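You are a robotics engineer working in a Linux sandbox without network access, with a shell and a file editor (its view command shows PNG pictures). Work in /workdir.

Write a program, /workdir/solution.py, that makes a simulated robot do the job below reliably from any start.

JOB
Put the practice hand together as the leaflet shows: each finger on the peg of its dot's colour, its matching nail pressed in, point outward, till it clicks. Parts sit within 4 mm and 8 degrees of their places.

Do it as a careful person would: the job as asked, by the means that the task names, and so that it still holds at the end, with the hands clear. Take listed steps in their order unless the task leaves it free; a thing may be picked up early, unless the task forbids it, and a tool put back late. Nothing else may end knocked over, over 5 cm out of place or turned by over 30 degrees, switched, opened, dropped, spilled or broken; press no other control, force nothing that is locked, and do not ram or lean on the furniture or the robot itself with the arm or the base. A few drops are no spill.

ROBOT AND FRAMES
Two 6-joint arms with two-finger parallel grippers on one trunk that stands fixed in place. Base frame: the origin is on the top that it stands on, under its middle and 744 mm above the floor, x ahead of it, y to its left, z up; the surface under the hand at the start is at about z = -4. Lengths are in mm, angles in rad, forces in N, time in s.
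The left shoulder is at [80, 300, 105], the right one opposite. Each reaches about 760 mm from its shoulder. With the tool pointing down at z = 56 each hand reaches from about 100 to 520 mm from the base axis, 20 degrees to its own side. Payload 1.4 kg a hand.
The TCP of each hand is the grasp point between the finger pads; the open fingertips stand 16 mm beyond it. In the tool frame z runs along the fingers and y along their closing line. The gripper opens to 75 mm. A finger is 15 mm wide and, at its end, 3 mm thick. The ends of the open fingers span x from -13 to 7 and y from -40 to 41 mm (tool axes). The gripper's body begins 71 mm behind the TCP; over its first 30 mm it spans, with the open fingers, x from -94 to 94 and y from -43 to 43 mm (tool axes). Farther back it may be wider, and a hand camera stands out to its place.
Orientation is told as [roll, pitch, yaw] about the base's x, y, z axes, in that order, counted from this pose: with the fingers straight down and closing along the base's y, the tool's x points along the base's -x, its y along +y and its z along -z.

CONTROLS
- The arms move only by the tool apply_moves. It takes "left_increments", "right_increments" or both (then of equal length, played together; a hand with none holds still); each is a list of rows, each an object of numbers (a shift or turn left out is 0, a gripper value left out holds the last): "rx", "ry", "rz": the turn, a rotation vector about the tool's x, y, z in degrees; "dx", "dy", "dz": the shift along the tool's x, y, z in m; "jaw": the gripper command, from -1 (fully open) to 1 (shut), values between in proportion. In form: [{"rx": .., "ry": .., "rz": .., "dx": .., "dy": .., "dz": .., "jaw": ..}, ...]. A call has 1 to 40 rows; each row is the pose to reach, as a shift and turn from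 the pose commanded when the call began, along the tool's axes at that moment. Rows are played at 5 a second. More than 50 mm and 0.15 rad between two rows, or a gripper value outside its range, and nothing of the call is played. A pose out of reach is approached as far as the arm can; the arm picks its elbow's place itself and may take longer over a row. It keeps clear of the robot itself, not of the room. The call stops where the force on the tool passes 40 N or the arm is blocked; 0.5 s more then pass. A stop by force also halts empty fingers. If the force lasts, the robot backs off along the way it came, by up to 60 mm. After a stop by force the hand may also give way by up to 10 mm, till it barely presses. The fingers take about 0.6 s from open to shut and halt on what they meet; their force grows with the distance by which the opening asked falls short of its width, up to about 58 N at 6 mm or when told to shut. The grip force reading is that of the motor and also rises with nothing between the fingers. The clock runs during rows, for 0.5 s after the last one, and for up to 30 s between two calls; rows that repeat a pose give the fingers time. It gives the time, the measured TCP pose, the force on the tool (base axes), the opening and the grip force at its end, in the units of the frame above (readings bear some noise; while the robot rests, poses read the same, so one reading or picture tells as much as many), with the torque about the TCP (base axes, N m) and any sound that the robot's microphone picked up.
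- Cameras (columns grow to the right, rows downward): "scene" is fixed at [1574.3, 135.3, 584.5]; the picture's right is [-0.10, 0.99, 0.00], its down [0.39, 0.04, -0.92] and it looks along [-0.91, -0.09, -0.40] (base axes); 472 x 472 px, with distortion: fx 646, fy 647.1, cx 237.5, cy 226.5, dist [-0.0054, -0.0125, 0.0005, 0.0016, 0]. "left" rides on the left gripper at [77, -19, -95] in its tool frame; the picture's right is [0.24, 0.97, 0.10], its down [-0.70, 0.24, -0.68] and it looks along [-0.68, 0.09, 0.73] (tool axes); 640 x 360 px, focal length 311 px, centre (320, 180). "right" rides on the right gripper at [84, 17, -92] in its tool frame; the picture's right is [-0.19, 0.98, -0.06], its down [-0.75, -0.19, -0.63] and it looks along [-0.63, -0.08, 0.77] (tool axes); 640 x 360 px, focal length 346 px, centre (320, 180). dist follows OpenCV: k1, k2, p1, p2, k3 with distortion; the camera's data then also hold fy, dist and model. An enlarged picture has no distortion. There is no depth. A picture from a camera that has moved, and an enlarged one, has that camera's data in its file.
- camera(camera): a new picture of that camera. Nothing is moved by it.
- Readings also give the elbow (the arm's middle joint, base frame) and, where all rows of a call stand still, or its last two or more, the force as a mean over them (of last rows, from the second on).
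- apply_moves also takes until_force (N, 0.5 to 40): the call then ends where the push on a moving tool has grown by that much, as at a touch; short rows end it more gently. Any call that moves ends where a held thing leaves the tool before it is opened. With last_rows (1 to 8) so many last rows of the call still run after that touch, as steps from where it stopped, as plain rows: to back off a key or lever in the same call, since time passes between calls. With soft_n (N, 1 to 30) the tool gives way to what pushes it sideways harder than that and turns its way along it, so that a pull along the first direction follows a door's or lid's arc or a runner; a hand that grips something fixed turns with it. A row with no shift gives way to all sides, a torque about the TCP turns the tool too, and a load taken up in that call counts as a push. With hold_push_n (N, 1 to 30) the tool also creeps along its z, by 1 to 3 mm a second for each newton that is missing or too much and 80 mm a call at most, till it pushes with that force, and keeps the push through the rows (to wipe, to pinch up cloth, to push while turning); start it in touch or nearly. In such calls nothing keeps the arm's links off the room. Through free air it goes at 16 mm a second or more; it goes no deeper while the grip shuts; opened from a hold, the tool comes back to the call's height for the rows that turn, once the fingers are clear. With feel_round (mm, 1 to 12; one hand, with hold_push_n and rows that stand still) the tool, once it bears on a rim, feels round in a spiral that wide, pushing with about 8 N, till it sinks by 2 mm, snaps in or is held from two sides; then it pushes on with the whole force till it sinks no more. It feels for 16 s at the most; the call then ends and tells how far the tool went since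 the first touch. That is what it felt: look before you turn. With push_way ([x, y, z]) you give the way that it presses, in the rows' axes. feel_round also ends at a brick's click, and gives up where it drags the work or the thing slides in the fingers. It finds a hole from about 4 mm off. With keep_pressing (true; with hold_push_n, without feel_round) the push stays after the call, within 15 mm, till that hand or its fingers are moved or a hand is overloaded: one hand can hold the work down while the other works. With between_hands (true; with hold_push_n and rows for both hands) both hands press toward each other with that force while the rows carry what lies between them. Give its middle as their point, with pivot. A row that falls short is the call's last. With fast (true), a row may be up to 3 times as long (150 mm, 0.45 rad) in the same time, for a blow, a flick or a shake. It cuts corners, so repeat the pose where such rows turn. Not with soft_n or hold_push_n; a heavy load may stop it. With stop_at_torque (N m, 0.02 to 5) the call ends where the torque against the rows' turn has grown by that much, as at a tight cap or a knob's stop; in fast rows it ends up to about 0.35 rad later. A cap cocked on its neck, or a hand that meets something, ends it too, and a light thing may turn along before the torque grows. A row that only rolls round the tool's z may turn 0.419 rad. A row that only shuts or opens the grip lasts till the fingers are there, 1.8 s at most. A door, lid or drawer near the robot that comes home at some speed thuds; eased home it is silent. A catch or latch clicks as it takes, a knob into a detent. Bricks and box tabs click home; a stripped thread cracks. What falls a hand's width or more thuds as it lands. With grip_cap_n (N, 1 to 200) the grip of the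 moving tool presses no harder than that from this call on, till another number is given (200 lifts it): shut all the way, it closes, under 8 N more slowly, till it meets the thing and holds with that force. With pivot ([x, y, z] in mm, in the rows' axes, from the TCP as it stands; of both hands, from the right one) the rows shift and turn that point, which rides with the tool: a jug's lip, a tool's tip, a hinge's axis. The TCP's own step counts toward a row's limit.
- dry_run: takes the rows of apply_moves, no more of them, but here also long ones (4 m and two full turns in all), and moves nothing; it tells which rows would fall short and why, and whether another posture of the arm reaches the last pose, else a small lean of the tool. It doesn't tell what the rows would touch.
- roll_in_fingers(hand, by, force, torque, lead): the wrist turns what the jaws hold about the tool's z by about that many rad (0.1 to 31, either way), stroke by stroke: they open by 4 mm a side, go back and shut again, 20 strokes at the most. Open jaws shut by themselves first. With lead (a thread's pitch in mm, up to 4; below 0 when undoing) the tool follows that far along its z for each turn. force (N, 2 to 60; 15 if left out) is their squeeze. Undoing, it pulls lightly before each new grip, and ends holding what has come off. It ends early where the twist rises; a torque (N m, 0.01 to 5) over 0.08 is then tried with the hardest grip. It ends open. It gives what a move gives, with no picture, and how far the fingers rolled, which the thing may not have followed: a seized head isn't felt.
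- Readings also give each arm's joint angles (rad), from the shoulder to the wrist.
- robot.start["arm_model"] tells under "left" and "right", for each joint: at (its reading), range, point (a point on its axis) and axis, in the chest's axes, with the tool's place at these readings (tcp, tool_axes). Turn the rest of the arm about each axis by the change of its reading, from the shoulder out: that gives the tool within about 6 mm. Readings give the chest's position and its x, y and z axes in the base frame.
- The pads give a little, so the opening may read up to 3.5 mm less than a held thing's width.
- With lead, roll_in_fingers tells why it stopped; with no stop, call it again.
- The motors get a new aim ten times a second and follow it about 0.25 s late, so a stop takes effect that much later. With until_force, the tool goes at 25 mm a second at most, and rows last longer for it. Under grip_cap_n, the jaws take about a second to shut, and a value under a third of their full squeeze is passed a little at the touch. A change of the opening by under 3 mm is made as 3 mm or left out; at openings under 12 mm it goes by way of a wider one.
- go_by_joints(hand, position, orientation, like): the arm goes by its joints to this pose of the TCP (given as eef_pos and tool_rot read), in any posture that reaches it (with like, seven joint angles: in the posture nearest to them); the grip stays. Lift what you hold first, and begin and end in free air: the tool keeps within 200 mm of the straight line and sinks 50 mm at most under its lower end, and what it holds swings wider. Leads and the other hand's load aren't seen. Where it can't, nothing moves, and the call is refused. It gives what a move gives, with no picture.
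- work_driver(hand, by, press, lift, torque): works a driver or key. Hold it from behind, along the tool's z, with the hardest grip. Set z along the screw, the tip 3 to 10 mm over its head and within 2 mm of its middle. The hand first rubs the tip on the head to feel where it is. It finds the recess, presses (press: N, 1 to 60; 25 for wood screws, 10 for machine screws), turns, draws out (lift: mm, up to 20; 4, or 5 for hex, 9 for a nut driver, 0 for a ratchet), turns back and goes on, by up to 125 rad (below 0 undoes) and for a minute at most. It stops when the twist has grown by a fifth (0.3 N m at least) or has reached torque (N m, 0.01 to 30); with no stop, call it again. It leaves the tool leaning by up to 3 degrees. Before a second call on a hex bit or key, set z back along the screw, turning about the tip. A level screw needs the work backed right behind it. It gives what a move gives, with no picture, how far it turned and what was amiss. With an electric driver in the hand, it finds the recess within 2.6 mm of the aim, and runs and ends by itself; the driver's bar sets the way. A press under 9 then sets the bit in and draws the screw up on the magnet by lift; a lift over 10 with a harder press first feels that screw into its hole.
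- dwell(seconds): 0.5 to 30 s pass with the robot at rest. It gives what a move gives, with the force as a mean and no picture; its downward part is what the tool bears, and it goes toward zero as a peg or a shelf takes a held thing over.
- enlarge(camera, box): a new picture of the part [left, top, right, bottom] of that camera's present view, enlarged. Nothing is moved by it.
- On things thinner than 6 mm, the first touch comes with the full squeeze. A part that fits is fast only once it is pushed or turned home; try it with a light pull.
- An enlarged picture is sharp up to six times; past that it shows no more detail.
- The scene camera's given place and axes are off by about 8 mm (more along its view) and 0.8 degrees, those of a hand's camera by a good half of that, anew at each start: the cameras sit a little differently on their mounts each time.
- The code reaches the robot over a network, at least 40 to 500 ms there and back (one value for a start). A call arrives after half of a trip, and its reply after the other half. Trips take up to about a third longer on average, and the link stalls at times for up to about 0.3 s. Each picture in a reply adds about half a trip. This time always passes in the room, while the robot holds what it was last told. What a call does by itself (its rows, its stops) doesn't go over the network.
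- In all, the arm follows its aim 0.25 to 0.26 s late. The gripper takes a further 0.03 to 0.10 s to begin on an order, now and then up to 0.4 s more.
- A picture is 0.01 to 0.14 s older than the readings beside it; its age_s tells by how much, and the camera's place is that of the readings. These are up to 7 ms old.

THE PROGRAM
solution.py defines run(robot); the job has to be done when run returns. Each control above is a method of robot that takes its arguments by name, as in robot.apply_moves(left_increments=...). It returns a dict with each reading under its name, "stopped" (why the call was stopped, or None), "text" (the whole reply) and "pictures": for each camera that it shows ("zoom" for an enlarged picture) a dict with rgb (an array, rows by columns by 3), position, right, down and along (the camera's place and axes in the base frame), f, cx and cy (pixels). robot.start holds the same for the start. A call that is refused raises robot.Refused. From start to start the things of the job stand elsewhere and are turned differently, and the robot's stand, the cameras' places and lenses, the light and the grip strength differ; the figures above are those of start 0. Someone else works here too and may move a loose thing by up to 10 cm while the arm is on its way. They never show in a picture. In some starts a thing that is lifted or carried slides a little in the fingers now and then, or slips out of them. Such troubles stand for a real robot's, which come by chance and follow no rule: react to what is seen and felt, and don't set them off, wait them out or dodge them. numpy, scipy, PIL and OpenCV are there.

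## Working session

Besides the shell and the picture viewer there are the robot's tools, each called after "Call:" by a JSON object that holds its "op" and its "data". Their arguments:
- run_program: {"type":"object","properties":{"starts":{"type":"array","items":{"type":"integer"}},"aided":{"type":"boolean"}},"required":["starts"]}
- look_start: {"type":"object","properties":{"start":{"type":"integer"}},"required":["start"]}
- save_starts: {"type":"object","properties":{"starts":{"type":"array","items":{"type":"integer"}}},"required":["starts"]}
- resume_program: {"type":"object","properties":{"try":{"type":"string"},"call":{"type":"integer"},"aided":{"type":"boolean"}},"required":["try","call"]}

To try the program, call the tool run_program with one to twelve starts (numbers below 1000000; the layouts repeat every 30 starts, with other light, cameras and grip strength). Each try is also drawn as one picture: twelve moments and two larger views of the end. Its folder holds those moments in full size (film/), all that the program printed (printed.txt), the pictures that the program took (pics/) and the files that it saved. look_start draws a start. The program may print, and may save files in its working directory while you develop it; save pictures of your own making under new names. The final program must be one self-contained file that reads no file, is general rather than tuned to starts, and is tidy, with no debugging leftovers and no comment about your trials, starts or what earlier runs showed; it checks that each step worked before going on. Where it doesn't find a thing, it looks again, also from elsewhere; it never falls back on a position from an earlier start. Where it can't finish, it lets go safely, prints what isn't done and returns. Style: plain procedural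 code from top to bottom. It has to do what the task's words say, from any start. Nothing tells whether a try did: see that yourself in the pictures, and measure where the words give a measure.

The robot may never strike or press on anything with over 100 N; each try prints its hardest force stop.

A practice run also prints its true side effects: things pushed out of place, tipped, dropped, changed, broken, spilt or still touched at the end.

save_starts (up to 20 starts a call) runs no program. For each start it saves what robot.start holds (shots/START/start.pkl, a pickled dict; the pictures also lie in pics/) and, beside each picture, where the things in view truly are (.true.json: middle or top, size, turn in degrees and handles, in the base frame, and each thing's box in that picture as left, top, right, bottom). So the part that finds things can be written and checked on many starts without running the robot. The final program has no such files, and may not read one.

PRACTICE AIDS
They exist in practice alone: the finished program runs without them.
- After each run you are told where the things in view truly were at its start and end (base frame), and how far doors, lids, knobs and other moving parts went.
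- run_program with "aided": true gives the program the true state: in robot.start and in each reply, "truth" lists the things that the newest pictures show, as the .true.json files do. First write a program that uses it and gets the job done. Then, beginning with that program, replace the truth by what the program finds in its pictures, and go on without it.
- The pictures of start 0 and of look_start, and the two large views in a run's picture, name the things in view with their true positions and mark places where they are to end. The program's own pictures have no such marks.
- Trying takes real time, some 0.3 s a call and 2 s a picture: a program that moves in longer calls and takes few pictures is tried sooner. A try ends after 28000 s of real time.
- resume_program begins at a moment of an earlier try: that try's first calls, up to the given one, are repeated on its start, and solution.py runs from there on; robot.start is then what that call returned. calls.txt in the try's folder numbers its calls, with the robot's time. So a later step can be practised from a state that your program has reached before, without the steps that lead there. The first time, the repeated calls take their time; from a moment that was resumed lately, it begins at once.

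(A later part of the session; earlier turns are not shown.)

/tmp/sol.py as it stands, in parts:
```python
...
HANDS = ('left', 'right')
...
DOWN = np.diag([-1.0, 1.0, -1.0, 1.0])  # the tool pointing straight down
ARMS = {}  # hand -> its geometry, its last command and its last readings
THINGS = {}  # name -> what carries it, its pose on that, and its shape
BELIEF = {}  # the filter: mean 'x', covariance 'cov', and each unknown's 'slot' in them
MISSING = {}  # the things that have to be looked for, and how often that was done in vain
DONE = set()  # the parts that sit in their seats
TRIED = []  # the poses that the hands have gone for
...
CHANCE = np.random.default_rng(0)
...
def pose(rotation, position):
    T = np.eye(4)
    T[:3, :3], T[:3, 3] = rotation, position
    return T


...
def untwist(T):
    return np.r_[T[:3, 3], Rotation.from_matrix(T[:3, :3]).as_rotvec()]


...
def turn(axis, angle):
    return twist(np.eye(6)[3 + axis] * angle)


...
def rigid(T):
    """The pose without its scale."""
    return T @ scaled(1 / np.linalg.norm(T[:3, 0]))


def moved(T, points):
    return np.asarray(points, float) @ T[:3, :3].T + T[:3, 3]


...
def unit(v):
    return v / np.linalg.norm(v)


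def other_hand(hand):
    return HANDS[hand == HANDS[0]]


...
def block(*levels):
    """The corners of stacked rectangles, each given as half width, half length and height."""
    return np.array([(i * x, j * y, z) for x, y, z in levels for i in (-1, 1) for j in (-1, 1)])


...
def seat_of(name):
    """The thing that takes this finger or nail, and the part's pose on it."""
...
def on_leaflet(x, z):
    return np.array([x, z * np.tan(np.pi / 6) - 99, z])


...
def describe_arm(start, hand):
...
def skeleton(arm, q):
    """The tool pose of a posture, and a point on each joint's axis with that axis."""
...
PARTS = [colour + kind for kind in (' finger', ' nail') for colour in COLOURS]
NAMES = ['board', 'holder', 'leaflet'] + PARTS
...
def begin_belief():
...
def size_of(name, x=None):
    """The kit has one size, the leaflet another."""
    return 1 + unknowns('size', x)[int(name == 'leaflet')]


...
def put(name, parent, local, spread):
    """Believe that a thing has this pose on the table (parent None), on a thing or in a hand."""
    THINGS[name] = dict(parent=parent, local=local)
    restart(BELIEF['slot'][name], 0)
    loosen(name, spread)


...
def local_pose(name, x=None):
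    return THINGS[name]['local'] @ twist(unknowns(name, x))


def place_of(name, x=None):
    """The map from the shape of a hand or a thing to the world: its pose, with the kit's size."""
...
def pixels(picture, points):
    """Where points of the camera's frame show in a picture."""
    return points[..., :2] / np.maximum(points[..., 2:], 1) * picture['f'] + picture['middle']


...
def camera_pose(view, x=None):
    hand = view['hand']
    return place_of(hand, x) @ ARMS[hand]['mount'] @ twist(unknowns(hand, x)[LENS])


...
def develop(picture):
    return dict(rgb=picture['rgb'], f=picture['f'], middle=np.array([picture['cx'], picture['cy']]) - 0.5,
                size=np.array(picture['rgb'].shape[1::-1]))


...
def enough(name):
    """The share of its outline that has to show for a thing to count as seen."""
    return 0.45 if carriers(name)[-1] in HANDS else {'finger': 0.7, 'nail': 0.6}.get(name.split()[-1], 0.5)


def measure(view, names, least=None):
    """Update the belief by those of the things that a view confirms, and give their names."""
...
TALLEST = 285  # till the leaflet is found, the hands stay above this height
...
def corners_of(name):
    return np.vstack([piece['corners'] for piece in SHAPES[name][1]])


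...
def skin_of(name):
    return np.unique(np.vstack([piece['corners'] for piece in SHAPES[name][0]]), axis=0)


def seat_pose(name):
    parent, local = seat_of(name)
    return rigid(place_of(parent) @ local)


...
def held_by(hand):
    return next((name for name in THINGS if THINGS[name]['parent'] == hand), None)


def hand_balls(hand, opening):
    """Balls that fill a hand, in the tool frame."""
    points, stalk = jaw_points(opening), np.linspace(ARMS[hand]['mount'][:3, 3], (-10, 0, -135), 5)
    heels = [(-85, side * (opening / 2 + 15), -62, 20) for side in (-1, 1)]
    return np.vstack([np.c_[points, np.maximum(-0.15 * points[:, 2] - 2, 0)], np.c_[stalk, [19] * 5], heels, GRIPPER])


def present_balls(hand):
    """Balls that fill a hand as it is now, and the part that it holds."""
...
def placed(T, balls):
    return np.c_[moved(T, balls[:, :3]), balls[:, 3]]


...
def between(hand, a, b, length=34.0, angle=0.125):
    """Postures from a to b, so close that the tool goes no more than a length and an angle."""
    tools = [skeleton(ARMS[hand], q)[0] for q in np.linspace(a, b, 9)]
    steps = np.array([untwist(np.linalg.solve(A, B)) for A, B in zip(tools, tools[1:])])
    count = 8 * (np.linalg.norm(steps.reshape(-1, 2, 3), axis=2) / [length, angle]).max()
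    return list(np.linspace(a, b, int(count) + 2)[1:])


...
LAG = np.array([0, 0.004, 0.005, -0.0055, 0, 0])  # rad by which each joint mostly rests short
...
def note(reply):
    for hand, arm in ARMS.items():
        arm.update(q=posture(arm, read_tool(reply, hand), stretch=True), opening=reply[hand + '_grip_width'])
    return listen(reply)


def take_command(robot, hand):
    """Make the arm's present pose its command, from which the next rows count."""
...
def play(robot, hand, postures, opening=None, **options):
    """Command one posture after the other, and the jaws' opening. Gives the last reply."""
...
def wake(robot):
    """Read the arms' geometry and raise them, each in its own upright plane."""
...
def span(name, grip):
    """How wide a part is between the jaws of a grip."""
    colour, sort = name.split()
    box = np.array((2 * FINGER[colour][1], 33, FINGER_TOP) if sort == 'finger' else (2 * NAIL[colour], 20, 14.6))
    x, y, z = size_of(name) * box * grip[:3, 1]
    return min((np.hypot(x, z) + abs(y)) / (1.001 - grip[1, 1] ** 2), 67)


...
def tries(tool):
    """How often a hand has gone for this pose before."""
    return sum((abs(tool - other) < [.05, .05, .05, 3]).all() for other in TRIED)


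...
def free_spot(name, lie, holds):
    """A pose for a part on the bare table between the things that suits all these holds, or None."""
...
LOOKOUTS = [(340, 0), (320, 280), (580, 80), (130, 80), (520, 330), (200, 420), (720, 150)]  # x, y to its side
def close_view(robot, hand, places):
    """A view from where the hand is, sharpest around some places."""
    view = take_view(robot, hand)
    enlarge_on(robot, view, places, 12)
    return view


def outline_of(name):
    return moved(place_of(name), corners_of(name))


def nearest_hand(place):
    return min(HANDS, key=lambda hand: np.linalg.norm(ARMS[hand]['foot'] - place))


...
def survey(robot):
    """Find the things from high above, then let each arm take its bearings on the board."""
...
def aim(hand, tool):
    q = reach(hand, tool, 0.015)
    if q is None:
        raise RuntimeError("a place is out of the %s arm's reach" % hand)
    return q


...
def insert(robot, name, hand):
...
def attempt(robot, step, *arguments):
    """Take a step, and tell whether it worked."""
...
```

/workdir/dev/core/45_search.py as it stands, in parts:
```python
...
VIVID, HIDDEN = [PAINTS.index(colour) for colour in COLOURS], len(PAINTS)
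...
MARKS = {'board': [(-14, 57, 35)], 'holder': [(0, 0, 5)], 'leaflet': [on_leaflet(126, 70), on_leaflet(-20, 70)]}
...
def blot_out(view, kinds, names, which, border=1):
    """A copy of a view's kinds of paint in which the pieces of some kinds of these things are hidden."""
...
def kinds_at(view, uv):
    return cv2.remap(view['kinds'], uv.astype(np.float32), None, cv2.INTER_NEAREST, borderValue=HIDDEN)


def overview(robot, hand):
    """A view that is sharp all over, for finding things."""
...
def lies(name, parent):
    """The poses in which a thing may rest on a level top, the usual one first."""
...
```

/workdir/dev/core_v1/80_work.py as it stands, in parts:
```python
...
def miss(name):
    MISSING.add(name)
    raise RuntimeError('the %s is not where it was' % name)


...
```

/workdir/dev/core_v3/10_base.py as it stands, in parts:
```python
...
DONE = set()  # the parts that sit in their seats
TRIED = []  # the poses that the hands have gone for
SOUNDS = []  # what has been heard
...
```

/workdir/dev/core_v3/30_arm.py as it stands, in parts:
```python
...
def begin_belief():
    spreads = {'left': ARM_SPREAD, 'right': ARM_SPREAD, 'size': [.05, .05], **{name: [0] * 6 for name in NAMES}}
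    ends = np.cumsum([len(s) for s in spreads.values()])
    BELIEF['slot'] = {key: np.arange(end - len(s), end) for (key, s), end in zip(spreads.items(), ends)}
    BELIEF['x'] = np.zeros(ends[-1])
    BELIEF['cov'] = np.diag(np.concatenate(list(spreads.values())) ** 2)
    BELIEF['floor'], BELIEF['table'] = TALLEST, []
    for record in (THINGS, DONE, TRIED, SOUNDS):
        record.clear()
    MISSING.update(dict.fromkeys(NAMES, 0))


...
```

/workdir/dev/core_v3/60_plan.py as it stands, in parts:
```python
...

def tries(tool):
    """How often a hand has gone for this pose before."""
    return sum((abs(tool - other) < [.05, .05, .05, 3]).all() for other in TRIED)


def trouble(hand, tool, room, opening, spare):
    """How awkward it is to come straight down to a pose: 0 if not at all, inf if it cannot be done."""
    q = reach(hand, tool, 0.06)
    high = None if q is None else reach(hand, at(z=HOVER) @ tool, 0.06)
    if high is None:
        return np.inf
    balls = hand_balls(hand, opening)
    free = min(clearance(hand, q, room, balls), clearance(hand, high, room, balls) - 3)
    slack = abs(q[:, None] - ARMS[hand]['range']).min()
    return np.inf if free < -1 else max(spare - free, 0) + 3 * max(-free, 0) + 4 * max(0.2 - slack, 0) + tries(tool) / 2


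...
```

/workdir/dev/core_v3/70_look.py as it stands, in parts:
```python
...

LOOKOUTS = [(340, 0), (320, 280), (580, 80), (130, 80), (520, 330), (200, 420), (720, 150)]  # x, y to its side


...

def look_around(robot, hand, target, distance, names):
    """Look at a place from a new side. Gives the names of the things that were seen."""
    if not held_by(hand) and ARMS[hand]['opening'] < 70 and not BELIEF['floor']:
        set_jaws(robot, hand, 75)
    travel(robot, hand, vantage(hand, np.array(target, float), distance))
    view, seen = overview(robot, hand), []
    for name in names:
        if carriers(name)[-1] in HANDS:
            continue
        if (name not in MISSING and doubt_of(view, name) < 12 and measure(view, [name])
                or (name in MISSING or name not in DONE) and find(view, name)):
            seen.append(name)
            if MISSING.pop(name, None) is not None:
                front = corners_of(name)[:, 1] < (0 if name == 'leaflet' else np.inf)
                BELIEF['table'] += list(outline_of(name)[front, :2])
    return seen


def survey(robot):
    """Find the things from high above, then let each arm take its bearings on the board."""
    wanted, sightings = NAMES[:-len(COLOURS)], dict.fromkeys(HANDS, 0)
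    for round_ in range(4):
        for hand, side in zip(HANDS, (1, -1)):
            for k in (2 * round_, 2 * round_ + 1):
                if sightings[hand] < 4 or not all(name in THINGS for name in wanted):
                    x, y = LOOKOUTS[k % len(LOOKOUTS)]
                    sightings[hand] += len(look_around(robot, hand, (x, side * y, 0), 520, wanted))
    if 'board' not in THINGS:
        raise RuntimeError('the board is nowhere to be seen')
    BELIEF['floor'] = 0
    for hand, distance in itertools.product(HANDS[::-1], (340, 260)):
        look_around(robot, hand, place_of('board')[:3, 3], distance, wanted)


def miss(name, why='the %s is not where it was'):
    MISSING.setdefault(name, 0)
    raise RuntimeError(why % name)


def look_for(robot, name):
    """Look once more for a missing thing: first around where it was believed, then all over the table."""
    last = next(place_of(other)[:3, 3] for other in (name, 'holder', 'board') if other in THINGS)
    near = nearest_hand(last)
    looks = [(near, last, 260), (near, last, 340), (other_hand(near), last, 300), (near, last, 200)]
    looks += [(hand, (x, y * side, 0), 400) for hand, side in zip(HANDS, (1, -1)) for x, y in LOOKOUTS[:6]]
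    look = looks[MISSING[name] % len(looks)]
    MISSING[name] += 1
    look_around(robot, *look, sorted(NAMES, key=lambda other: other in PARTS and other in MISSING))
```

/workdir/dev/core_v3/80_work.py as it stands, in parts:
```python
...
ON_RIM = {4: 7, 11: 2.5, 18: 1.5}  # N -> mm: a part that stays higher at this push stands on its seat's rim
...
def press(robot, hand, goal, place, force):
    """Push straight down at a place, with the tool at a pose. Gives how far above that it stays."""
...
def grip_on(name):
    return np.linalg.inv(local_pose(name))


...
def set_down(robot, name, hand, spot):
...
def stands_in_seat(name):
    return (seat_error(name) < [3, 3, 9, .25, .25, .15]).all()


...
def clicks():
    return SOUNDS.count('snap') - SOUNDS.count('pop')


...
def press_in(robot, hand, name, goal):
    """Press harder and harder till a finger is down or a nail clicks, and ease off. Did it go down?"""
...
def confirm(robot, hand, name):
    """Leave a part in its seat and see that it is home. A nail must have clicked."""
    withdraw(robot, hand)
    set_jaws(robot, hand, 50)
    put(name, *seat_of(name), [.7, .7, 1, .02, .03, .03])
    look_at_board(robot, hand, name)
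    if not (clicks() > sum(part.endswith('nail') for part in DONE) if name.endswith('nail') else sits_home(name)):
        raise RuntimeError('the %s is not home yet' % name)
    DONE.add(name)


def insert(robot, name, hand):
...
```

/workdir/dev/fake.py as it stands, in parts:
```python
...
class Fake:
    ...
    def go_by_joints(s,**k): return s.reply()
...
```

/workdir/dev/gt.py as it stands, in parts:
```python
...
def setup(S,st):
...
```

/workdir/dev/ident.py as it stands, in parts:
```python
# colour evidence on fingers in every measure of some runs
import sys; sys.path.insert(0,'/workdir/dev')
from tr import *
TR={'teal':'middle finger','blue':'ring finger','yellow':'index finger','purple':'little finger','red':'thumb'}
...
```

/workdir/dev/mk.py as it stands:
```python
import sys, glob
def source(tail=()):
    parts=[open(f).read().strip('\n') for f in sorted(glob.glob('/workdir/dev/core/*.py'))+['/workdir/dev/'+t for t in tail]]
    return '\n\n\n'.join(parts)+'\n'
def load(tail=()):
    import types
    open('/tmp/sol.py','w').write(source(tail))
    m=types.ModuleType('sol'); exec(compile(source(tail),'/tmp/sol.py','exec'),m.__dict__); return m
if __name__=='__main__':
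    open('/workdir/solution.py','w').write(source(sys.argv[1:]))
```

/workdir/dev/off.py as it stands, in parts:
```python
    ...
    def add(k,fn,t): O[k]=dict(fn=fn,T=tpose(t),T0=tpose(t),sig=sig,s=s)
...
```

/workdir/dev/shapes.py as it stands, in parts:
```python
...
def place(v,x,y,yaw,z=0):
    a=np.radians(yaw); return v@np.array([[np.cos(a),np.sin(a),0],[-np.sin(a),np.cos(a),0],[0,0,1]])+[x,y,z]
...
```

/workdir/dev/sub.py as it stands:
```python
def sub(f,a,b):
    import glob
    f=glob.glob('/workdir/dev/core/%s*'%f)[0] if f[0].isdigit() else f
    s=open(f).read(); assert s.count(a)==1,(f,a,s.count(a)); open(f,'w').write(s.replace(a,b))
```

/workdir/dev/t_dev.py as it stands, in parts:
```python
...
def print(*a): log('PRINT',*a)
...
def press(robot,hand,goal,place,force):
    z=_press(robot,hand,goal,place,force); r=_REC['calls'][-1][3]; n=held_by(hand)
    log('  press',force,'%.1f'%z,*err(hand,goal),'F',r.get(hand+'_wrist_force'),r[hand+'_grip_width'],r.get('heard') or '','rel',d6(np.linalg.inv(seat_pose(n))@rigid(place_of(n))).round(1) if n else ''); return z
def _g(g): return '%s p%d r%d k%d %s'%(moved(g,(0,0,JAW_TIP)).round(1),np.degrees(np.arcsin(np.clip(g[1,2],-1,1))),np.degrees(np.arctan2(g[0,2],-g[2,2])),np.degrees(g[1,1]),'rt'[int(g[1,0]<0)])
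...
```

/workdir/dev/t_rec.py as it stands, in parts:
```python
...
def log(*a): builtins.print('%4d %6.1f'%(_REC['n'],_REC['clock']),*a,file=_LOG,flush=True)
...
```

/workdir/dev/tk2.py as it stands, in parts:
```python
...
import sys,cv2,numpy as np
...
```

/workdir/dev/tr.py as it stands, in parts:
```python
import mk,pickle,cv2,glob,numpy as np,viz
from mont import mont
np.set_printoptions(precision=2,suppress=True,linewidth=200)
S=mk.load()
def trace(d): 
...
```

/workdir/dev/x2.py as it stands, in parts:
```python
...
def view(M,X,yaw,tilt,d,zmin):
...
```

```bash
cd /workdir/dev; cat > /tmp/lag.py <<'E'
import pickle,glob,numpy as np,re,sys
sys.path.insert(0,'/workdir/dev'); import mk; S=mk.load()
np.set_printoptions(precision=1,suppress=True,linewidth=200)
G=[]
for f in sorted(glob.glob('/workdir/runs/02[12]_*/trace.pkl')):
    t=pickle.load(open(f,'rb')); log=open(f.replace('trace.pkl','log.txt')).read().split('\n'); ARMS=pickle.loads(t['snaps'][-1]['state'])[0]
    pressn={int(l.split()[0]) for l in log if ' press ' in l}; A=[]
    for n,k,kw,r in t['calls']:
        if k=='apply_moves' and 'cmd' in r and n not in pressn:
            rows=kw.get('left_increments') or kw.get('right_increments'); a=ARMS[r['hand']]
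            d=S.untwist(np.linalg.solve(S.skeleton(a,r['cmd'])[0],S.skeleton(a,r['q'])[0]))
            A.append((n,r['hand'],'jaw' in rows[0],len(rows),np.linalg.norm(d[:3]),np.linalg.norm(d[3:])*1000,'out of' in r['text'],rows[0].get('jaw')))
    for i,a in enumerate(A):
        if a[2] and (a[4]>11 or a[5]>35):
            prev=[b[4] for b in A[:i] if b[1]==a[1] and not b[2]][-16:-6]; nx=[b[4] for b in A[i+1:] if b[1]==a[1] and not b[2]][:8]
            if np.median(prev or [0])<8: print(f.split('/')[3],a[0],'jaw %.1f off %.1f %.0f'%(a[7],a[4],a[5]),a[6],'next %.1f'%np.median(nx))
    if f.split('/')[3] not in('022_start67','022_start83'): G+=[a[4:6] for a in A if not a[2] and a[3]>5]
print(np.percentile(G,[50,90,99,100],axis=0))
E
python3 /tmp/lag.py
```

```text
021_start37 505 jaw 0.4 off 18.5 63 True next 4.1
021_start37 522 jaw 0.2 off 19.7 61 True next 3.1
021_start37 996 jaw 0.4 off 26.1 30 False next 3.5
021_start43 579 jaw 0.4 off 13.4 30 False next 2.9
021_start49 771 jaw 0.4 off 15.5 40 False next 1.9
021_start49 885 jaw 0.4 off 11.3 28 False next 2.6
022_start67 937 jaw 0.4 off 13.8 40 False next 2.7
022_start67 996 jaw 0.4 off 17.1 54 True next 2.7
022_start67 998 jaw -0.3 off 5.6 36 False next 2.5
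022_start67 1001 jaw 0.4 off 4.7 40 False next 2.5
022_start67 1019 jaw 0.4 off 6.9 41 False next 2.6
022_start67 1036 jaw 0.4 off 6.9 37 False next 2.4
022_start67 1053 jaw 0.4 off 7.1 37 False next 2.1
022_start67 1070 jaw 0.4 off 6.7 39 False next 2.4
022_start67 1087 jaw 0.4 off 6.9 41 False next 2.3
022_start67 1104 jaw 0.4 off 6.9 39 False next 2.5
022_start67 1121 jaw 0.4 off 6.6 41 False next 2.3
022_start67 1138 jaw 0.4 off 6.8 42 False next 2.0
022_start67 1155 jaw 0.4 off 6.6 44 False next 2.7
022_start67 1172 jaw 0.4 off 6.6 38 False next 2.4
022_start67 1189 jaw 0.4 off 7.5 38 False next 2.0
022_start67 1206 jaw 0.4 off 7.0 40 False next 2.2
022_start67 1223 jaw 0.4 off 6.9 42 False next 2.1
022_start67 1240 jaw 0.4 off 7.6 41 False next 2.0
022_start70 457 jaw 0.4 off 15.0 43 False next 2.4
022_start70 825 jaw 0.4 off 12.4 30 False next 3.1
022_start70 931 jaw 0.4 off 13.7 30 False next 1.3
022_start79 419 jaw 0.4 off 13.7 35 False next 2.3
022_start81 585 jaw 0.4 off 9.2 35 False next 2.2
022_start83 613 jaw 1.0 off 25.9 85 False next 12.0
[[  2.8   8. ]
 [  4.5  12.7]
 [  6.7  17.3]
 [106.1 171.2]]
```

```bash
cd /workdir/dev; python3 - <<'E'
from sub import sub
sub('55','''    """Make the arm's present pose its command, from which the next rows count."""
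    arm = ARMS[hand]
    arm.update(command=arm['q'], halted=False)
    tool = skeleton(arm, arm['q'])[0] @ DOWN
    note(robot.go_by_joints(hand=hand, position=tool[:3, 3].tolist(),
                            orientation=Rotation.from_matrix(tool[:3, :3]).as_euler('xyz').tolist()))
''','''    """Rows count from the arm's command. Where the robot may have changed that, make it the present pose."""
    arm = ARMS[hand]
    tool, command = (skeleton(arm, arm[key])[0] @ DOWN for key in ('q', 'command'))
    if arm['halted'] or (how_far(command, tool) > (9, 0.022)).any():
        arm.update(command=arm['q'], halted=False)
        note(robot.go_by_joints(hand=hand, position=tool[:3, 3].tolist(),
                                orientation=Rotation.from_matrix(tool[:3, :3]).as_euler('xyz').tolist()))
''')
sub('10','''def at(x=0.0''','''def how_far(A, B):
    """The distance and the angle between two poses."""
    return np.linalg.norm(untwist(np.linalg.solve(A, B)).reshape(2, 3), axis=1)


def at(x=0.0''')
sub('50','''    steps = np.array([untwist(np.linalg.solve(A, B)) for A, B in zip(tools, tools[1:])])
    count = 8 * (np.linalg.norm(steps.reshape(-1, 2, 3), axis=2) / [length, angle]).max()
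''','''    count = 8 * np.max([how_far(A, B) / (length, angle) for A, B in zip(tools, tools[1:])])
''')
sub('55','''def wake(robot):
    """Read the arms' geometry and raise them, each in its own upright plane."""
    begin_belief()
    for hand, outward in zip(HANDS, (0.2, -0.2)):
        rest = np.array([outward, -0.25, 0.95, 1.55, 0, 0])
        ARMS[hand] = dict(describe_arm(robot.start, hand), rest=rest, lag=LAG, way_out=None)
    note(robot.start)
    for hand, arm in ARMS.items():
        take_command(robot, hand)
        measure''','''def read_arms(start):
    for hand, outward in zip(HANDS, (0.2, -0.2)):
        rest = np.array([outward, -0.25, 0.95, 1.55, 0, 0])
        ARMS[hand] = dict(describe_arm(start, hand), rest=rest, command=rest, lag=LAG, way_out=None, halted=False)
    note(start)


def raise_arms(robot):
    """Let each camera see its own jaws, and raise its arm in an upright plane."""
    for hand, arm in ARMS.items():
        measure''')
sub('90','''        if arm['halted']:
            take_command(robot, hand)
''','''        take_command(robot, hand)
''')
sub('90','''    wake(robot)
    if any(attempt(robot, survey) for _ in range(3)):
''','''    begin_belief()
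    read_arms(robot.start)
    if persist(robot, raise_arms) and persist(robot, survey):
''')
sub('90','''    if not any(attempt(robot, stand_back) for _ in range(4)):
''','''    if not persist(robot, stand_back):
''')
sub('90','''def advance(robot, name):''','''def persist(robot, step):
    return any(attempt(robot, step) for _ in range(4))


def advance(robot, name):''')
sub('80','''        play(robot, hand, between(hand, arm['command'], steps[0], 12) + steps[1:])
''','''        play(robot, hand, between(hand, arm['command'], steps[0], 12) + steps[1:])
    take_command(robot, hand)
''')
sub('80','''    """Come straight toward a pose in steps, each making up for what the joints lagged in the last.

    The last step is repeated till the jaws' tips are within so many mm in x, y and z.
    """
    arm = ARMS[hand]
    for distance in distances + distances[-1:] * 4:
        tool = at(*distance * unit(arm['way_out'])) @ goal
        play(robot, hand, between(hand, arm['command'], aim(hand, tool) + arm['lag'], 10))
        arm['lag'] = np.clip(0.4 * arm['lag'] + 0.6 * (arm['command'] - arm['q']), -0.025, 0.025)
        error''','''    """Come straight toward a pose in steps, each making up for what the joints lagged in the last.

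    The last step is repeated till the jaws' tips are within so many mm in x, y and z. Joints may
    turn back in a repeat, so the lag that is kept for going on is the one from before.
    """
    arm, lag = ARMS[hand], ARMS[hand]['lag']
    for count, distance in enumerate(distances + distances[-1:] * 4):
        tool = at(*distance * unit(arm['way_out'])) @ goal
        play(robot, hand, between(hand, arm['command'], aim(hand, tool) + lag, 10))
        lag = np.clip(0.4 * lag + 0.6 * (arm['command'] - arm['q']), -0.025, 0.025)
        if count < len(distances):
            arm['lag'] = lag
        error''')
E
cat > /tmp/lag2.py <<'E'
# which lag predicts the lag at press 0 best (lateral mm)
import pickle,glob,numpy as np,re,sys
sys.path.insert(0,'/workdir/dev'); import mk; S=mk.load()
np.set_printoptions(precision=2,suppress=True,linewidth=200)
R=[]
for f in sorted(glob.glob('/workdir/runs/02[012]_*/trace.pkl')):
    if f.split('/')[3] in('022_start67','022_start83','021_start37'): continue
    t=pickle.load(open(f,'rb')); L=open(f.replace('trace.pkl','log.txt')).read().split('\n'); ARMS=pickle.loads(t['snaps'][-1]['state'])[0]
    C={n:r for n,k,kw,r in t['calls']}; step=''
    for a,l in zip(L,L[1:]):
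        if 'STEP' in l: step=l
        if ' press 0 ' in l and 'insert' in step and 'lower' in a:
            n=int(l.split()[0]); k=int(a.split()[4]); arm=ARMS[C[n]['hand']]
            obs=[C[m]['cmd']-C[m]['q'] for m in list(range(n-k-7,n-k-5))+list(range(n-k-3,n+1))]
            lag=S.LAG; seq=[]
            for o in obs[:-1]: lag=np.clip(.4*lag+.6*o,-.025,.025); seq.append(lag)
            def e(lg):
                q=C[n]['q']; d=S.moved(S.skeleton(arm,q+lg-obs[-1])[0]-S.skeleton(arm,q)[0],(0,0,16)); return d
            R.append(('nail' in step,k,float(l.split()[4]),e(seq[-1]),e(seq[4]),e((seq[4]+seq[-1])/2),e(obs[-2]),e(np.mean(obs[1:-1],0))))
for nail in (0,1):
  for ks in ((0,),(1,2),(3,4)):
    X=np.array([r[3:] for r in R if r[0]==nail and r[1] in ks]); h=np.hypot(X[...,0],X[...,1])
    print('fn'[nail],ks,len(X),'med',np.median(h,0),'p90',np.percentile(h,90,0),'max',h.max(0))
E
python3 /tmp/lag2.py
```

```text
f (0,) 33 med [0.91 0.91 0.91 0.91 0.96] p90 [1.75 1.75 1.75 1.71 1.84] max [1.97 1.97 1.97 2.03 2.51]
f (1, 2) 22 med [0.66 0.73 0.65 0.72 0.7 ] p90 [1.42 1.14 1.21 1.49 1.15] max [1.87 1.83 1.85 1.91 1.6 ]
f (3, 4) 19 med [0.77 1.52 0.99 0.7  1.1 ] p90 [1.53 2.25 1.71 1.58 1.71] max [1.85 3.07 2.43 1.79 2.61]
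n (0,) 30 med [0.41 0.41 0.41 0.4  0.61] p90 [0.84 0.84 0.84 1.01 1.04] max [1.14 1.14 1.14 1.27 1.4 ]
n (1, 2) 15 med [0.57 0.65 0.7  0.49 0.77] p90 [1.56 1.28 1.4  1.64 1.38] max [2.85 2.51 2.68 2.64 2.44]
n (3, 4) 15 med [0.7  1.2  0.99 0.53 1.07] p90 [1.58 1.77 1.46 1.7  1.51] max [1.95 2.14 1.59 2.04 1.82]
```

```bash
cd /workdir/dev; python3 - <<'E'
from sub import sub
sub('80','''    The last step is repeated till the jaws' tips are within so many mm in x, y and z. Joints may
    turn back in a repeat, so the lag that is kept for going on is the one from before.
    """
    arm, lag = ARMS[hand], ARMS[hand]['lag']
    for count, distance in enumerate(distances + distances[-1:] * 4):
        tool = at(*distance * unit(arm['way_out'])) @ goal
        play(robot, hand, between(hand, arm['command'], aim(hand, tool) + lag, 10))
        lag = np.clip(0.4 * lag + 0.6 * (arm['command'] - arm['q']), -0.025, 0.025)
        if count < len(distances):
            arm['lag'] = lag
        error''','''    The last step is repeated till the jaws' tips are within so many mm in x, y and z.
    """
    arm = ARMS[hand]
    for distance in distances + distances[-1:] * 4:
        tool = at(*distance * unit(arm['way_out'])) @ goal
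        play(robot, hand, between(hand, arm['command'], aim(hand, tool) + arm['lag'], 10))
        arm['lag'] = np.clip(0.4 * arm['lag'] + 0.6 * (arm['command'] - arm['q']), -0.025, 0.025)
        error''')
# rim logic
sub('80',"""ON_RIM = {4: 7, 11: 2.5, 18: 1.5}  # N -> mm: a part that stays higher at this push stands on its seat's rim
""","""ON_PEG = {4: 7, 11: 2.5, 18: 1.5}  # N -> mm: a finger that stays higher at this push stands on top of its peg
""")
sub('80','''Gives how far above that it stays."""''','''Gives how far off that place it stays."""''')
sub('80',"""    return (moved(place_of(hand) @ np.linalg.inv(goal), place) - place)[2]
""","""    return moved(place_of(hand) @ np.linalg.inv(goal), place) - place
""")
sub('80','''    """Press harder and harder till a finger is down or a nail clicks, and ease off. Did it go down?"""
    nail, before, seat = name.endswith('nail'), clicks(), seat_pose(name)[:3, 3]
    for force in (0, 4, 11, 18, 24) + (29,) * (not held_by(hand)):
        height = press(robot, hand, goal, seat, force)
        if held_by(hand) and height > ON_RIM.get(force, np.inf) and clicks() == before:
            return False
        if clicks() > before if nail else force > 4 and height < 0.5:
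            break
    return press(robot, hand, goal, seat, 3 if nail else 1) < 3 or clicks() > before
''','''    """Press harder and harder till a finger is down or a nail clicks, and ease off.

    A nail that has been pressed may be wedged in its slot, so it is left there even if it stays high.
    """
    nail, before, seat = name.endswith('nail'), clicks(), seat_pose(name)[:3, 3]
    for force in (0, 4, 11, 18, 24, 29):
        x, y, height = press(robot, hand, goal, seat, force)
        beside = force == 0 and height > 3 and np.hypot(x, y) > 1.8 if nail else height > ON_PEG.get(force, np.inf)
        if held_by(hand) and beside:
            raise RuntimeError('the %s has not gone into its seat' % name)
        home = clicks() > before if nail else force > 4 and height < 0.5
        if home or held_by(hand) and force >= (18 if height > 3 else 24):
            break
    press(robot, hand, goal, seat, 1)
''')
sub('80','''    if not press_in(robot, hand, name, goal):
        raise RuntimeError('the %s has not gone into its seat' % name)
''','''    press_in(robot, hand, name, goal)
''')
sub('80','''    if THINGS[name]['parent'] != seat_of(name)[0]:
        return np.full(6, np.inf)
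    return abs(untwist(np.linalg.solve(seat_of(name)[1], local_pose(name))))
''','''    if THINGS[name]['parent'] in HANDS:
        return np.full(6, np.inf)
    return abs(untwist(np.linalg.solve(seat_pose(name), rigid(place_of(name)))))
''')
sub('80',"[3, 3, 9, .25, .25, .15]","[3, 3.5, 9, .35, .3, .15]")
sub('80','''        if not measure(close_view(robot, hand, outline_of(name)), [name]):
            miss(name)
        close_in''','''        if not measure(close_view(robot, hand, outline_of(name)), [name], least=min(enough(name), 0.55)):
            miss(name)
        if stands_in_seat(name):
            raise RuntimeError('the %s stands in its seat already' % name)
        close_in''')
sub('80','''    """Lay a held part on the bare table, whichever way up."""
    holds = [(hand, grip_on(name))]
    balls = present_balls(hand)
    hanging = at(z=(balls[:, 2] + balls[:, 3]).max() + 0.5) @ DOWN @ local_pose(name)
    for lie in (lies(name, None)[0], hanging):
        spot = free_spot(name, lie, holds)
        if spot is not None:
            return set_down(robot, name, hand, spot)
''','''    """Lay a held part on the bare table, as nearly upright as the grip allows."""
    grip, upright = grip_on(name), lies(name, None)[0]
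    x, y, z = (upright @ grip)[:3, 2]
    for share in np.linspace(0, 1, 9):
        lie = turn(0, -share * np.arcsin(y)) @ turn(1, share * np.arctan2(x, -z)) @ upright
        balls = placed(lie @ grip, hand_balls(hand, span(name, grip) + 8))
        sole = moved(lie, skin_of(name) * size_of(name))[:, 2].min()
        fall = max(sole - (balls[:, 2] - balls[:, 3]).min() + 1, 0)
        spot = free_spot(name, at(z=fall - sole) @ lie, [(hand, grip)]) if fall < 6 or share == 1 else None
        if spot is not None:
            return set_down(robot, name, hand, spot)
''')
sub('50',"np.maximum(-0.15 * points[:, 2] - 2, 0)","np.maximum(-0.2 * points[:, 2] - 1, 0)")
sub('50',"block((22, 22, 0), (22, 22, 1000))","block((29, 29, 0), (29, 29, 1000))")
E
grep -n "def confirm" -A10 core/80_work.py | head -3; grep -E "press|STEP|PRINT|measure" ../runs/022_start70/log.txt | awk '$1>=450 && $1<=500' | sed -E 's/ +/ /g' | cut -c1-170
```

```text
210:def confirm(robot, hand, name):
211-    """Leave a part in its seat and see that it is home. A nail must have clicked."""
212-    withdraw(robot, hand)
 451 592.3 press 0 2.1 [0.7 0.4 2.2] [-0. -0. 0.1] F [2.5, 1.6, 3.9] 14.2 rel [-0.3 -0.8 2.2 -0. -0.1 -0.1]
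 452 594.3 press 4 1.5 [-0.3 0.5 1.6] [ 0.1 -0.1 0.1] F [1.5, 1.1, 5.2] 14.2 rel [ 0.6 -0.2 1.5 -0.1 0. -0.1]
 453 596.3 press 11 -0.0 [-0.4 -0.2 -0. ] [-0. 0.1 0. ] F [-1.8, -2.1, 10.7] 14.2 rel [ 0.2 0.4 -0. 0.1 -0. -0. ]
 454 598.2 press 18 -1.3 [-1.4 -0.8 -1.3] [-0.1 0.3 0.2] F [-1.9, -1.0, 17.0] 14.2 rel [ 0.7 1.5 -1.3 0.3 -0.1 -0.1]
 455 599.8 press 24 -3.4 [-3.5 -2. -3.5] [-0.2 0.8 0.3] F [-1.6, -0.9, 22.2] 14.2 rel [ 1.7 3.9 -3.4 0.8 -0.3 -0.2]
 456 605.4 press 3 1.6 [-0. 0.6 1.7] [ 0. -0.2 0.1] F [0.2, 0.8, 3.2] 14.2 rel [ 0.4 -0.5 1.6 -0.2 -0. -0.1]
 461 610.9 measure r ten:52 bob:96 tef:80 blf:99 puf:100 yef:95 NOT teal nail cam [-0. -0. 0.] [0. 0. 0. 0. 0. 0.]
 461 610.9 PRINT the teal nail is not where it was
 461 610.9 STEP look_for teal nail 0
 464 619.1 measure r rir:92 cam [ 0. 0. -0.] 
 473 619.1 measure r bob:97 cam [0.2 0. 0.3] [ 0.2 -0.6 0. -0. -0. 0.3]
 473 619.1 measure r lel:69 cam [-0. 0. -0.] [ 0.1 -0. -0. -0. -0. -0. ]
 473 619.1 measure r tef:100 cam [ 0.2 -0.1 -0.1] [ 0.4 -0.3 0. 0.1 0.4 -0.1]
 473 619.1 measure r blf:98 cam [ 0.1 -0. -0. ] [ 0.1 -0.2 -0. 0.1 0.3 -0.1]
 473 619.1 measure r yef:99 cam [ 0. 0. -0.] [-0.1 -0.1 -0. 0.1 0.2 0. ]
 473 619.1 measure r puf:98 cam [ 0. 0. -0.] [ 0. -0.2 -0.1 0. -0.1 -0. ]
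 473 619.1 measure r ref:97 cam [-0. 0. -0.] [-0.2 0.2 -0.2 0.2 -0.4 -0.1]
 473 619.1 STEP pick teal nail right [ 0. -2.6 7.1] p-8 r0 k0 r board
 477 635.8 measure r ten:90 cam [-0. -0.1 0.1] [-1.1 2. 9.8 -8.1 3.7 -2.3]
 482 640.3 measure r ten:83 cam [-0. -0. 0.1] [ 0.3 0.9 0.5 0. 0. -0. ]
 491 650.1 measure r ten:62 NOT teal nail cam [0. 0. 0.] [ 0. -0. 0. 0. -0. 0.]
 491 650.1 PRINT the teal nail does not show in the jaws
 491 650.1 STEP set_down teal nail right [-1. -3.1 6.6] p-8 r0 k0 r [242. -10. 1. 1. 23. 176.]
 499 663.1 PRINT something is in the way of the right hand
 500 665.5 STEP set_down teal nail right [-1. -3.1 6.6] p-8 r0 k0 r [237. -3. 1. 11. -12. -94.]
```

```bash
cd /workdir/dev; cat fake.py smoke.py | cut -c1-220
```

```text
import pickle,numpy as np
class Fake:
    class Refused(Exception): pass
    def __init__(s,S,st):
        s.S=S; s.start=pickle.load(open(f'/workdir/shots/{st}/start.pkl','rb')); s.T={h:S.read_tool(s.start,h) for h in S.HANDS}; s.w={h:75 for h in S.HANDS}; s.rows=0; s.calls=0
    def reply(s):
        r=dict(stopped=None,text='',pictures=dict(s.start['pictures'],zoom=s.start['pictures']['left'])); s.calls+=1
        for h,T in s.T.items():
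            r[h+'_eef_pos']=T[:3,3]; r[h+'_tool_rot']=s.S.Rotation.from_matrix((T@s.S.DOWN)[:3,:3]).as_euler('xyz'); r[h+'_grip_width']=s.w[h]
        return r
    def go_by_joints(s,**k): return s.reply()
    camera=enlarge=dwell=go_by_joints
    def apply_moves(s,**k):
        for h in s.T:
            T0=s.T[h]
            for r in k.get(h+'_increments',[]):
                T=T0@s.S.twist([r['dx']*1e3,r['dy']*1e3,r['dz']*1e3,*np.radians([r['rx'],r['ry'],r['rz']])]); d=s.S.untwist(np.linalg.inv(s.T[h])@T)
                assert np.linalg.norm(d[:3])<50 and np.linalg.norm(d[3:])<.15,d
                s.T[h]=T; s.rows+=1
                if 'jaw' in r: s.w[h]=(1-r['jaw'])*37.5
        return s.reply()
# whole run on a fake robot: perfect joints, vision stubbed. TUMBLE=1 lays the parts out in odd lies
import mk,gt,time,sys,os,numpy as np
from fake import Fake
for st in map(int,sys.argv[1:]):
    os.makedirs(f'/tmp/smoke/{st}',exist_ok=True); os.chdir(f'/tmp/smoke/{st}')
    S=mk.load(['t_rec.py','t_dev.py']); F=Fake(S,st); t=time.time(); S._REC['limit']=3000
    def wake(robot):
        gt.setup(S,st)
        for h,a in S.ARMS.items(): F.T[h]=S.skeleton(a,a['q'])[0]; F.w[h]=18; a['lag']=S.LAG*0
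        S.MISSING.clear(); S.LAG=S.LAG*0
        for k,n in enumerate(S.PARTS):
            if n not in S.THINGS: S.put(n,*S.seat_of(n),[0]*6)
            elif os.environ.get('TUMBLE'):
                L=S.lies(n,None); T=S.rigid(S.place_of(n))
                if 'nail' in n: T=S.free_spot(n,np.eye(4),[(S.HANDS[k%2],next(S.grips(n))[1])])
                S.put(n,None,T@L[1+k%(len(L)-1)],[0]*6)
    S.wake=wake; S.survey=lambda r:None
    S._measure=lambda v,names,*a,**k:list(names)
    S._find=lambda v,n,*a,**k:n in S.THINGS
    S._choose=lambda *a:True; S.sharpen=lambda v:v
    S.overview=lambda r,h:S.take_view(r,h)
    S._snap=lambda *a:None; S.doubt_of=lambda *a:2
    sj=S.set_jaws
    S.set_jaws=lambda r,h,o,**k:sj(r,h,o or 13,**k)
    pr=S._press
    def press(r,h,g,p,f):
        z=pr(r,h,g,p,f)
        if f==18: S.SOUNDS.append('snap')
        if f<=3: pr(r,h,g,p,0)
        return 0
    S._press=press; S.PATIENCE=14
    S._print=lambda *a:None
    S.run(F)
    L=open('log.txt').read().split('\n'); o={}
    for w in [l.split() for l in L if 'STEP' in l and 'inspect' not in l]:
        k=w[4][0]+w[5][0]; o[k]=o.get(k,'')+{'pick':w[6][0].upper(),'hand_over':'h','look_for':'?','push_home':'v'}.get(w[3],'')
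    print(st,' '.join('%-3s'%v for v in o.values()),F.calls,'%.0fs'%(time.time()-t),list(dict.fromkeys(l[18:70] for l in L if 'PRINT' in l and 'together' not in l)),flush=True)
    if any('CRASH' in l for l in L): print('\n'.join(L[-14:]))
```

```bash
cd /workdir/dev; python3 - <<'E'
from sub import sub
sub('70','''LOOKOUTS = [(340, 0), (320, 280), (580, 80), (130, 80), (520, 330), (200, 420), (720, 150)]  # x, y to its side
''','''SPOTS = np.array([(x, y, 0.0) for x in range(60, 861, 40) for y in range(-680, 681, 40)])  # all within reach
''')
sub('70','''def look_around(robot, hand, target, distance, names):''','''def strike_off(view):
    """The better a view shows a spot, the less likely it is that a missing thing lies there."""
    seen = moved(np.linalg.inv(camera_pose(view)), SPOTS)
    shown = kinds_at(view, pixels(view['pictures'][0], seen)[None])[0] != HIDDEN
    BELIEF['unseen'][shown] *= np.minimum(np.linalg.norm(seen[shown], axis=1) / 1200, 1) ** 2


def lookout(near):
    """The spot around which most is left to see, in the neighbourhood of a place."""
    close = cdist(SPOTS, SPOTS) < 150
    best = np.argmax(close @ (BELIEF['unseen'] / (1 + (np.linalg.norm(SPOTS - near, axis=1) / 250) ** 4)))
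    BELIEF['unseen'][close[best]] *= 0.7
    return SPOTS[best]


def look_around(robot, hand, target, distance, names):''')
sub('70','''    view, seen = overview(robot, hand), []
''','''    view, seen = overview(robot, hand), []
    strike_off(view)
''')
sub('70','''    for round_ in range(4):
        for hand, side in zip(HANDS, (1, -1)):
            for k in (2 * round_, 2 * round_ + 1):
                if sightings[hand] < 4 or not all(name in THINGS for name in wanted):
                    x, y = LOOKOUTS[k % len(LOOKOUTS)]
                    sightings[hand] += len(look_around(robot, hand, (x, side * y, 0), 520, wanted))
''','''    for hand in sorted(HANDS * 2) * 4:
        complete = all(name in THINGS for name in wanted)
        if sightings[hand] < 4 or not complete:
            target = place_of('board')[:3, 3] if complete else lookout((360, ARMS[hand]['foot'][1] / 4, 0))
            sightings[hand] += len(look_around(robot, hand, target, 520, wanted))
''')
sub('70','''    MISSING.setdefault(name, 0)
    raise RuntimeError(why % name)
''','''    MISSING.setdefault(name, 0)
    raise RuntimeError(why % name)
''')
sub('70','''    """Look once more for a missing thing: first around where it was believed, then all over the table."""
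    last = next(place_of(other)[:3, 3] for other in (name, 'holder', 'board') if other in THINGS)
    near = nearest_hand(last)
    looks = [(near, last, 260), (near, last, 340), (other_hand(near), last, 300), (near, last, 200)]
    looks += [(hand, (x, y * side, 0), 400) for hand, side in zip(HANDS, (1, -1)) for x, y in LOOKOUTS[:6]]
    look = looks[MISSING[name] % len(looks)]
    MISSING[name] += 1
    look_around(robot, *look, sorted(NAMES, key=lambda other: other in PARTS and other in MISSING))
''','''    """Look once more for a missing thing: first where it was believed, then ever farther around that."""
    count, clues = MISSING[name], [name] + ['holder'] * name.endswith('nail') + ['board']
    last = next(place_of(other)[:3, 3] for other in clues if other in THINGS)
    if count == 0:
        BELIEF['unseen'][:] = 1
    MISSING[name] += 1
    target = last if count < 3 else lookout(last)
    hand = nearest_hand(CHANCE.normal(target, 100 * min(count, 2)))
    names = sorted(NAMES, key=lambda other: other in PARTS and other in MISSING)
    look_around(robot, hand, target, (260, 340, 220, 400)[count % 4], names)
''')
sub('30',"""    BELIEF['floor'], BELIEF['table'] = TALLEST, []
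""","""    BELIEF.update(floor=TALLEST, table=[], unseen=np.ones(len(SPOTS)))
""")
sub('60','''def tries(tool):
    """How often a hand has gone for this pose before."""
    return sum((abs(tool - other) < [.05, .05, .05, 3]).all() for other in TRIED)
''','''def tries(tool):
    """How often a hand has gone for this pose before. A similar one counts half."""
    return sum((abs(tool - other) < k * np.array([1, 1, 1, 60])).all() for other in TRIED for k in (0.05, 0.4)) / 2
''')
sub('60',"+ tries(tool) / 2","+ 0.7 * tries(tool)")
sub('80','''    DONE.add(name)
''','''    DONE.add(name)
    TRIED.clear()
''')
sub('10',"TRIED = []  # the poses that the hands have gone for","TRIED = []  # the poses that the hands have gone for with the present part")
sub('smoke.py',"S.wake=wake;","S.raise_arms=wake;")
sub('smoke.py',"        return 0\n","        return np.zeros(3)\n")
sub('t_dev.py',"log('  press',force,'%.1f'%z,","log('  press',force,'%.1f'%z[2],")
E
cat gt.py
```

```text
import numpy as np, pickle
from plot import truth
import off
def names(S): return {'board':'practice hand board','holder':'nail holder','leaflet':'leaflet',**{c+' finger':off.FN[c] for c in S.COLOURS},**{c+' nail':c+' false nail' for c in S.COLOURS}}
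STAND = {'teal': (-23.42, -69.93), 'blue': (23.42, 38.12), 'yellow': (-23.42, 74.14),'purple': (23.42, -33.95), 'red': (-23.42, 2.1)}
def setup(S,st):
    s=pickle.load(open(f'/workdir/shots/{st}/start.pkl','rb')); S.begin_belief(); T=truth(st); sc=off.scale_of(T)
    if st==12: T['leaflet']=dict(centre=[578,-234,139],yaw=-91,size=[440,200,270],foot_top_z=[0,270])
    for h,o in zip(S.HANDS,(.2,-.2)):
        r=np.array([o,-.25,.95,1.55,0,0]); S.ARMS[h]=dict(S.describe_arm(s,h),rest=r,q=r,command=r,opening=18,way_out=None,halted=False)
    S.BELIEF['x'][S.BELIEF['slot']['size']]=sc-1,(max(T['leaflet']['size'])/420-1 if 'leaflet' in T else 0); S.BELIEF['floor']=0
    for n,tn in names(S).items():
        if tn in T and 'nail' not in n:
            P=off.tpose(T[tn]); P[2,3]=0
            if 'finger' in n: P=P@S.at(0,(S.FINGER[n.split()[0]][0]/2-12)*sc)
            S.put(n,None,P,[0]*6)
    for c in S.COLOURS: S.put(c+' nail','holder',S.at(*STAND[c],13.3),[0]*6)
    S.BELIEF['table']=[p for n in S.THINGS for p in S.moved(S.place_of(n),S.corners_of(n))[:,:2]]
```

```bash
cd /workdir/dev; cat > tcov.py <<'E'
# geometric coverage of the survey
import sys,glob,types,numpy as np,gt,pickle
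src='\n\n'.join(open(f).read() for f in sorted(glob.glob(f'/workdir/dev/{sys.argv[1]}/*.py'))); S=types.ModuleType('s'); exec(src,S.__dict__)
out=[]
for st in range(30):
    gt.setup(S,st); TH=dict(S.THINGS); P={n:S.place_of(n) for n in TH}; S.begin_belief(); start=pickle.load(open(f'/workdir/shots/{st}/start.pkl','rb')); N=[0]
    def travel(r,h,q): S.ARMS[h]['q']=q; o=S.ARMS[S.other_hand(h)]; o['q']=o['rest']
    def overview(r,h):
        v=dict(hand=h,pictures=[S.develop(start['pictures'][h])]); v['kinds']=S.blot_out(v,np.zeros((360,640),np.uint8),S.HANDS,S.KIND)
        if not S.BELIEF['floor']: raise StopIteration
        N[0]+=1; return v
    def vis(v,n):
        if n not in P: return False
        c=S.corners_of(n); pts=np.array(S.MARKS['leaflet']+[S.on_leaflet(-150,160),S.on_leaflet(150,160)]) if n=='leaflet' else np.linspace(c.min(0),c.max(0),9)*[0 if 'finger' in n else 1,1,0]+[0,0,15]
        if n in('board','holder'): pts=np.vstack([pts,pts*[-1,1,1]])
        seen=S.moved(np.linalg.inv(S.camera_pose(v))@P[n],pts); ok=(S.kinds_at(v,S.pixels(v['pictures'][0],seen)[None])[0]!=S.HIDDEN)&(np.linalg.norm(seen,axis=1)<(750 if 'finger' in n else 950))
        return ok.mean()>.74 and (ok[-2:].all() or 'finger' not in n) and S.CHANCE.random()<.9
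    def find(v,n):
        if vis(v,n): S.THINGS[n]=TH[n]; return True
    S.travel,S.overview,S.find,S.set_jaws=travel,overview,find,lambda *a:None; S.doubt_of=lambda *a:99
    for n in S.NAMES[:8]:
        if n not in TH: S.put(n,None,S.at(2000),[0]*6)
    try: S.survey(None)
    except StopIteration: pass
    out.append('%d%s'%(N[0],'!'*sum(n not in S.THINGS for n in S.NAMES[:8])))
print(sys.argv[1],' '.join(out))
E
export OMP_NUM_THREADS=1; python3 tcov.py core_v3 & python3 tcov.py core; wait
```

```text
core_v3 11 16 7 11 4 14 10 16! 5 16 4 8 16! 7 5 10 11 9 8 5 5 8 11 16! 8 3 5 12 4 10
core 4 5 8 8 6 16! 6 13 8 6 7 7 8 16! 16! 10 5 15 6 13 6 10 15 15 11 16! 7 5 16! 13
```

```bash
cd /workdir/dev; python3 - <<'E'
from sub import sub
sub('tcov.py',"""out.append('%d%s'%(N[0],'!'*sum(n not in S.THINGS for n in S.NAMES[:8])))""","""m=([n for n in S.NAMES[:8] if n not in S.THINGS]+list(S.THINGS)[-1:])[0]; out.append('%d%s'%(N[0],'!'*(m not in S.THINGS))+('(%s %d,%d)'%(m[:2],*P[m][:2,3]) if N[0]>9 else ''))""")
E
export OMP_NUM_THREADS=1; python3 tcov.py core_v3 & python3 tcov.py core; wait; python3 tk2.py 022_start83:27:350:0:1400 022_start83:50:350:0:1400  022_start83:125:300:0:1400 2>&1 | tail -1
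```

```text
core_v3 11(pu 708,-181) 16(te 337,407) 7 11(re 535,-232) 4 14(le 623,-174) 10(bl 357,315) 16!(te 286,340) 5 16(bo 315,-22) 4 8 16!(ho 244,-477) 7 5 10(te 339,410) 11(ho 318,-356) 9 8 5 5 8 11(ho 381,-227) 16!(bl 167,511) 8 3 5 12(le 362,-384) 4 10(ye 396,365)
core 4 5 8 8 6 16!(te 536,133) 6 13(te 286,340) 8 6 7 7 8 16!(le 636,-52) 16!(le 576,64) 10(bl 510,57) 5 15(re 208,380) 6 13(bl 281,179) 6 10(le 666,37) 15(ho 381,-227) 15(re 4,90) 11(bo 400,-57) 16!(bl 184,45) 7 5 16!(ho 162,-123) 13(re 217,289)
IndexError: list index out of range
```

```bash
cd /workdir/dev; python3 - <<'E'
s=open('tcov.py').read().replace('range(30)','[25]').replace("N[0]+=1; return v","N[0]+=1; foot(v); return v")
s=s.replace("out=[]","""out=[]; import cv2; ims=[]
def foot(v):
    G=np.stack(np.meshgrid(np.arange(900,-100,-5.),np.arange(700,-700,-5.),[0.],indexing='ij'),-1)[:,:,0]; C=S.camera_pose(v)
    seen=S.moved(np.linalg.inv(C),G); k=S.kinds_at(v,S.pixels(v['pictures'][0],seen))!=S.HIDDEN
    im=np.dstack([k*np.where(np.linalg.norm(seen,axis=2)<750,255,150)]*3).astype(np.uint8).copy(); px=lambda p:(int((700-p[1])/5),int((900-p[0])/5))
    cv2.circle(im,px(C[:3,3]),4,(0,0,255),-1); cv2.putText(im,'%d'%C[2,3],(2,12),0,.45,(0,200,0))
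    for n in P: cv2.circle(im,px(P[n][:3,3]),2,(255,0,0),-1)
    im[-1]=im[:,-1]=(0,200,200); ims.append(im)
""")+"\nfrom mont import mont\nmont(ims,'/workdir/pics/m.png',4)"
open('/tmp/tcov2.py','w').write("import sys; sys.path.insert(0,'/workdir/dev')\n"+s)
E
python3 /tmp/tcov2.py core
```

```text
core 4
```

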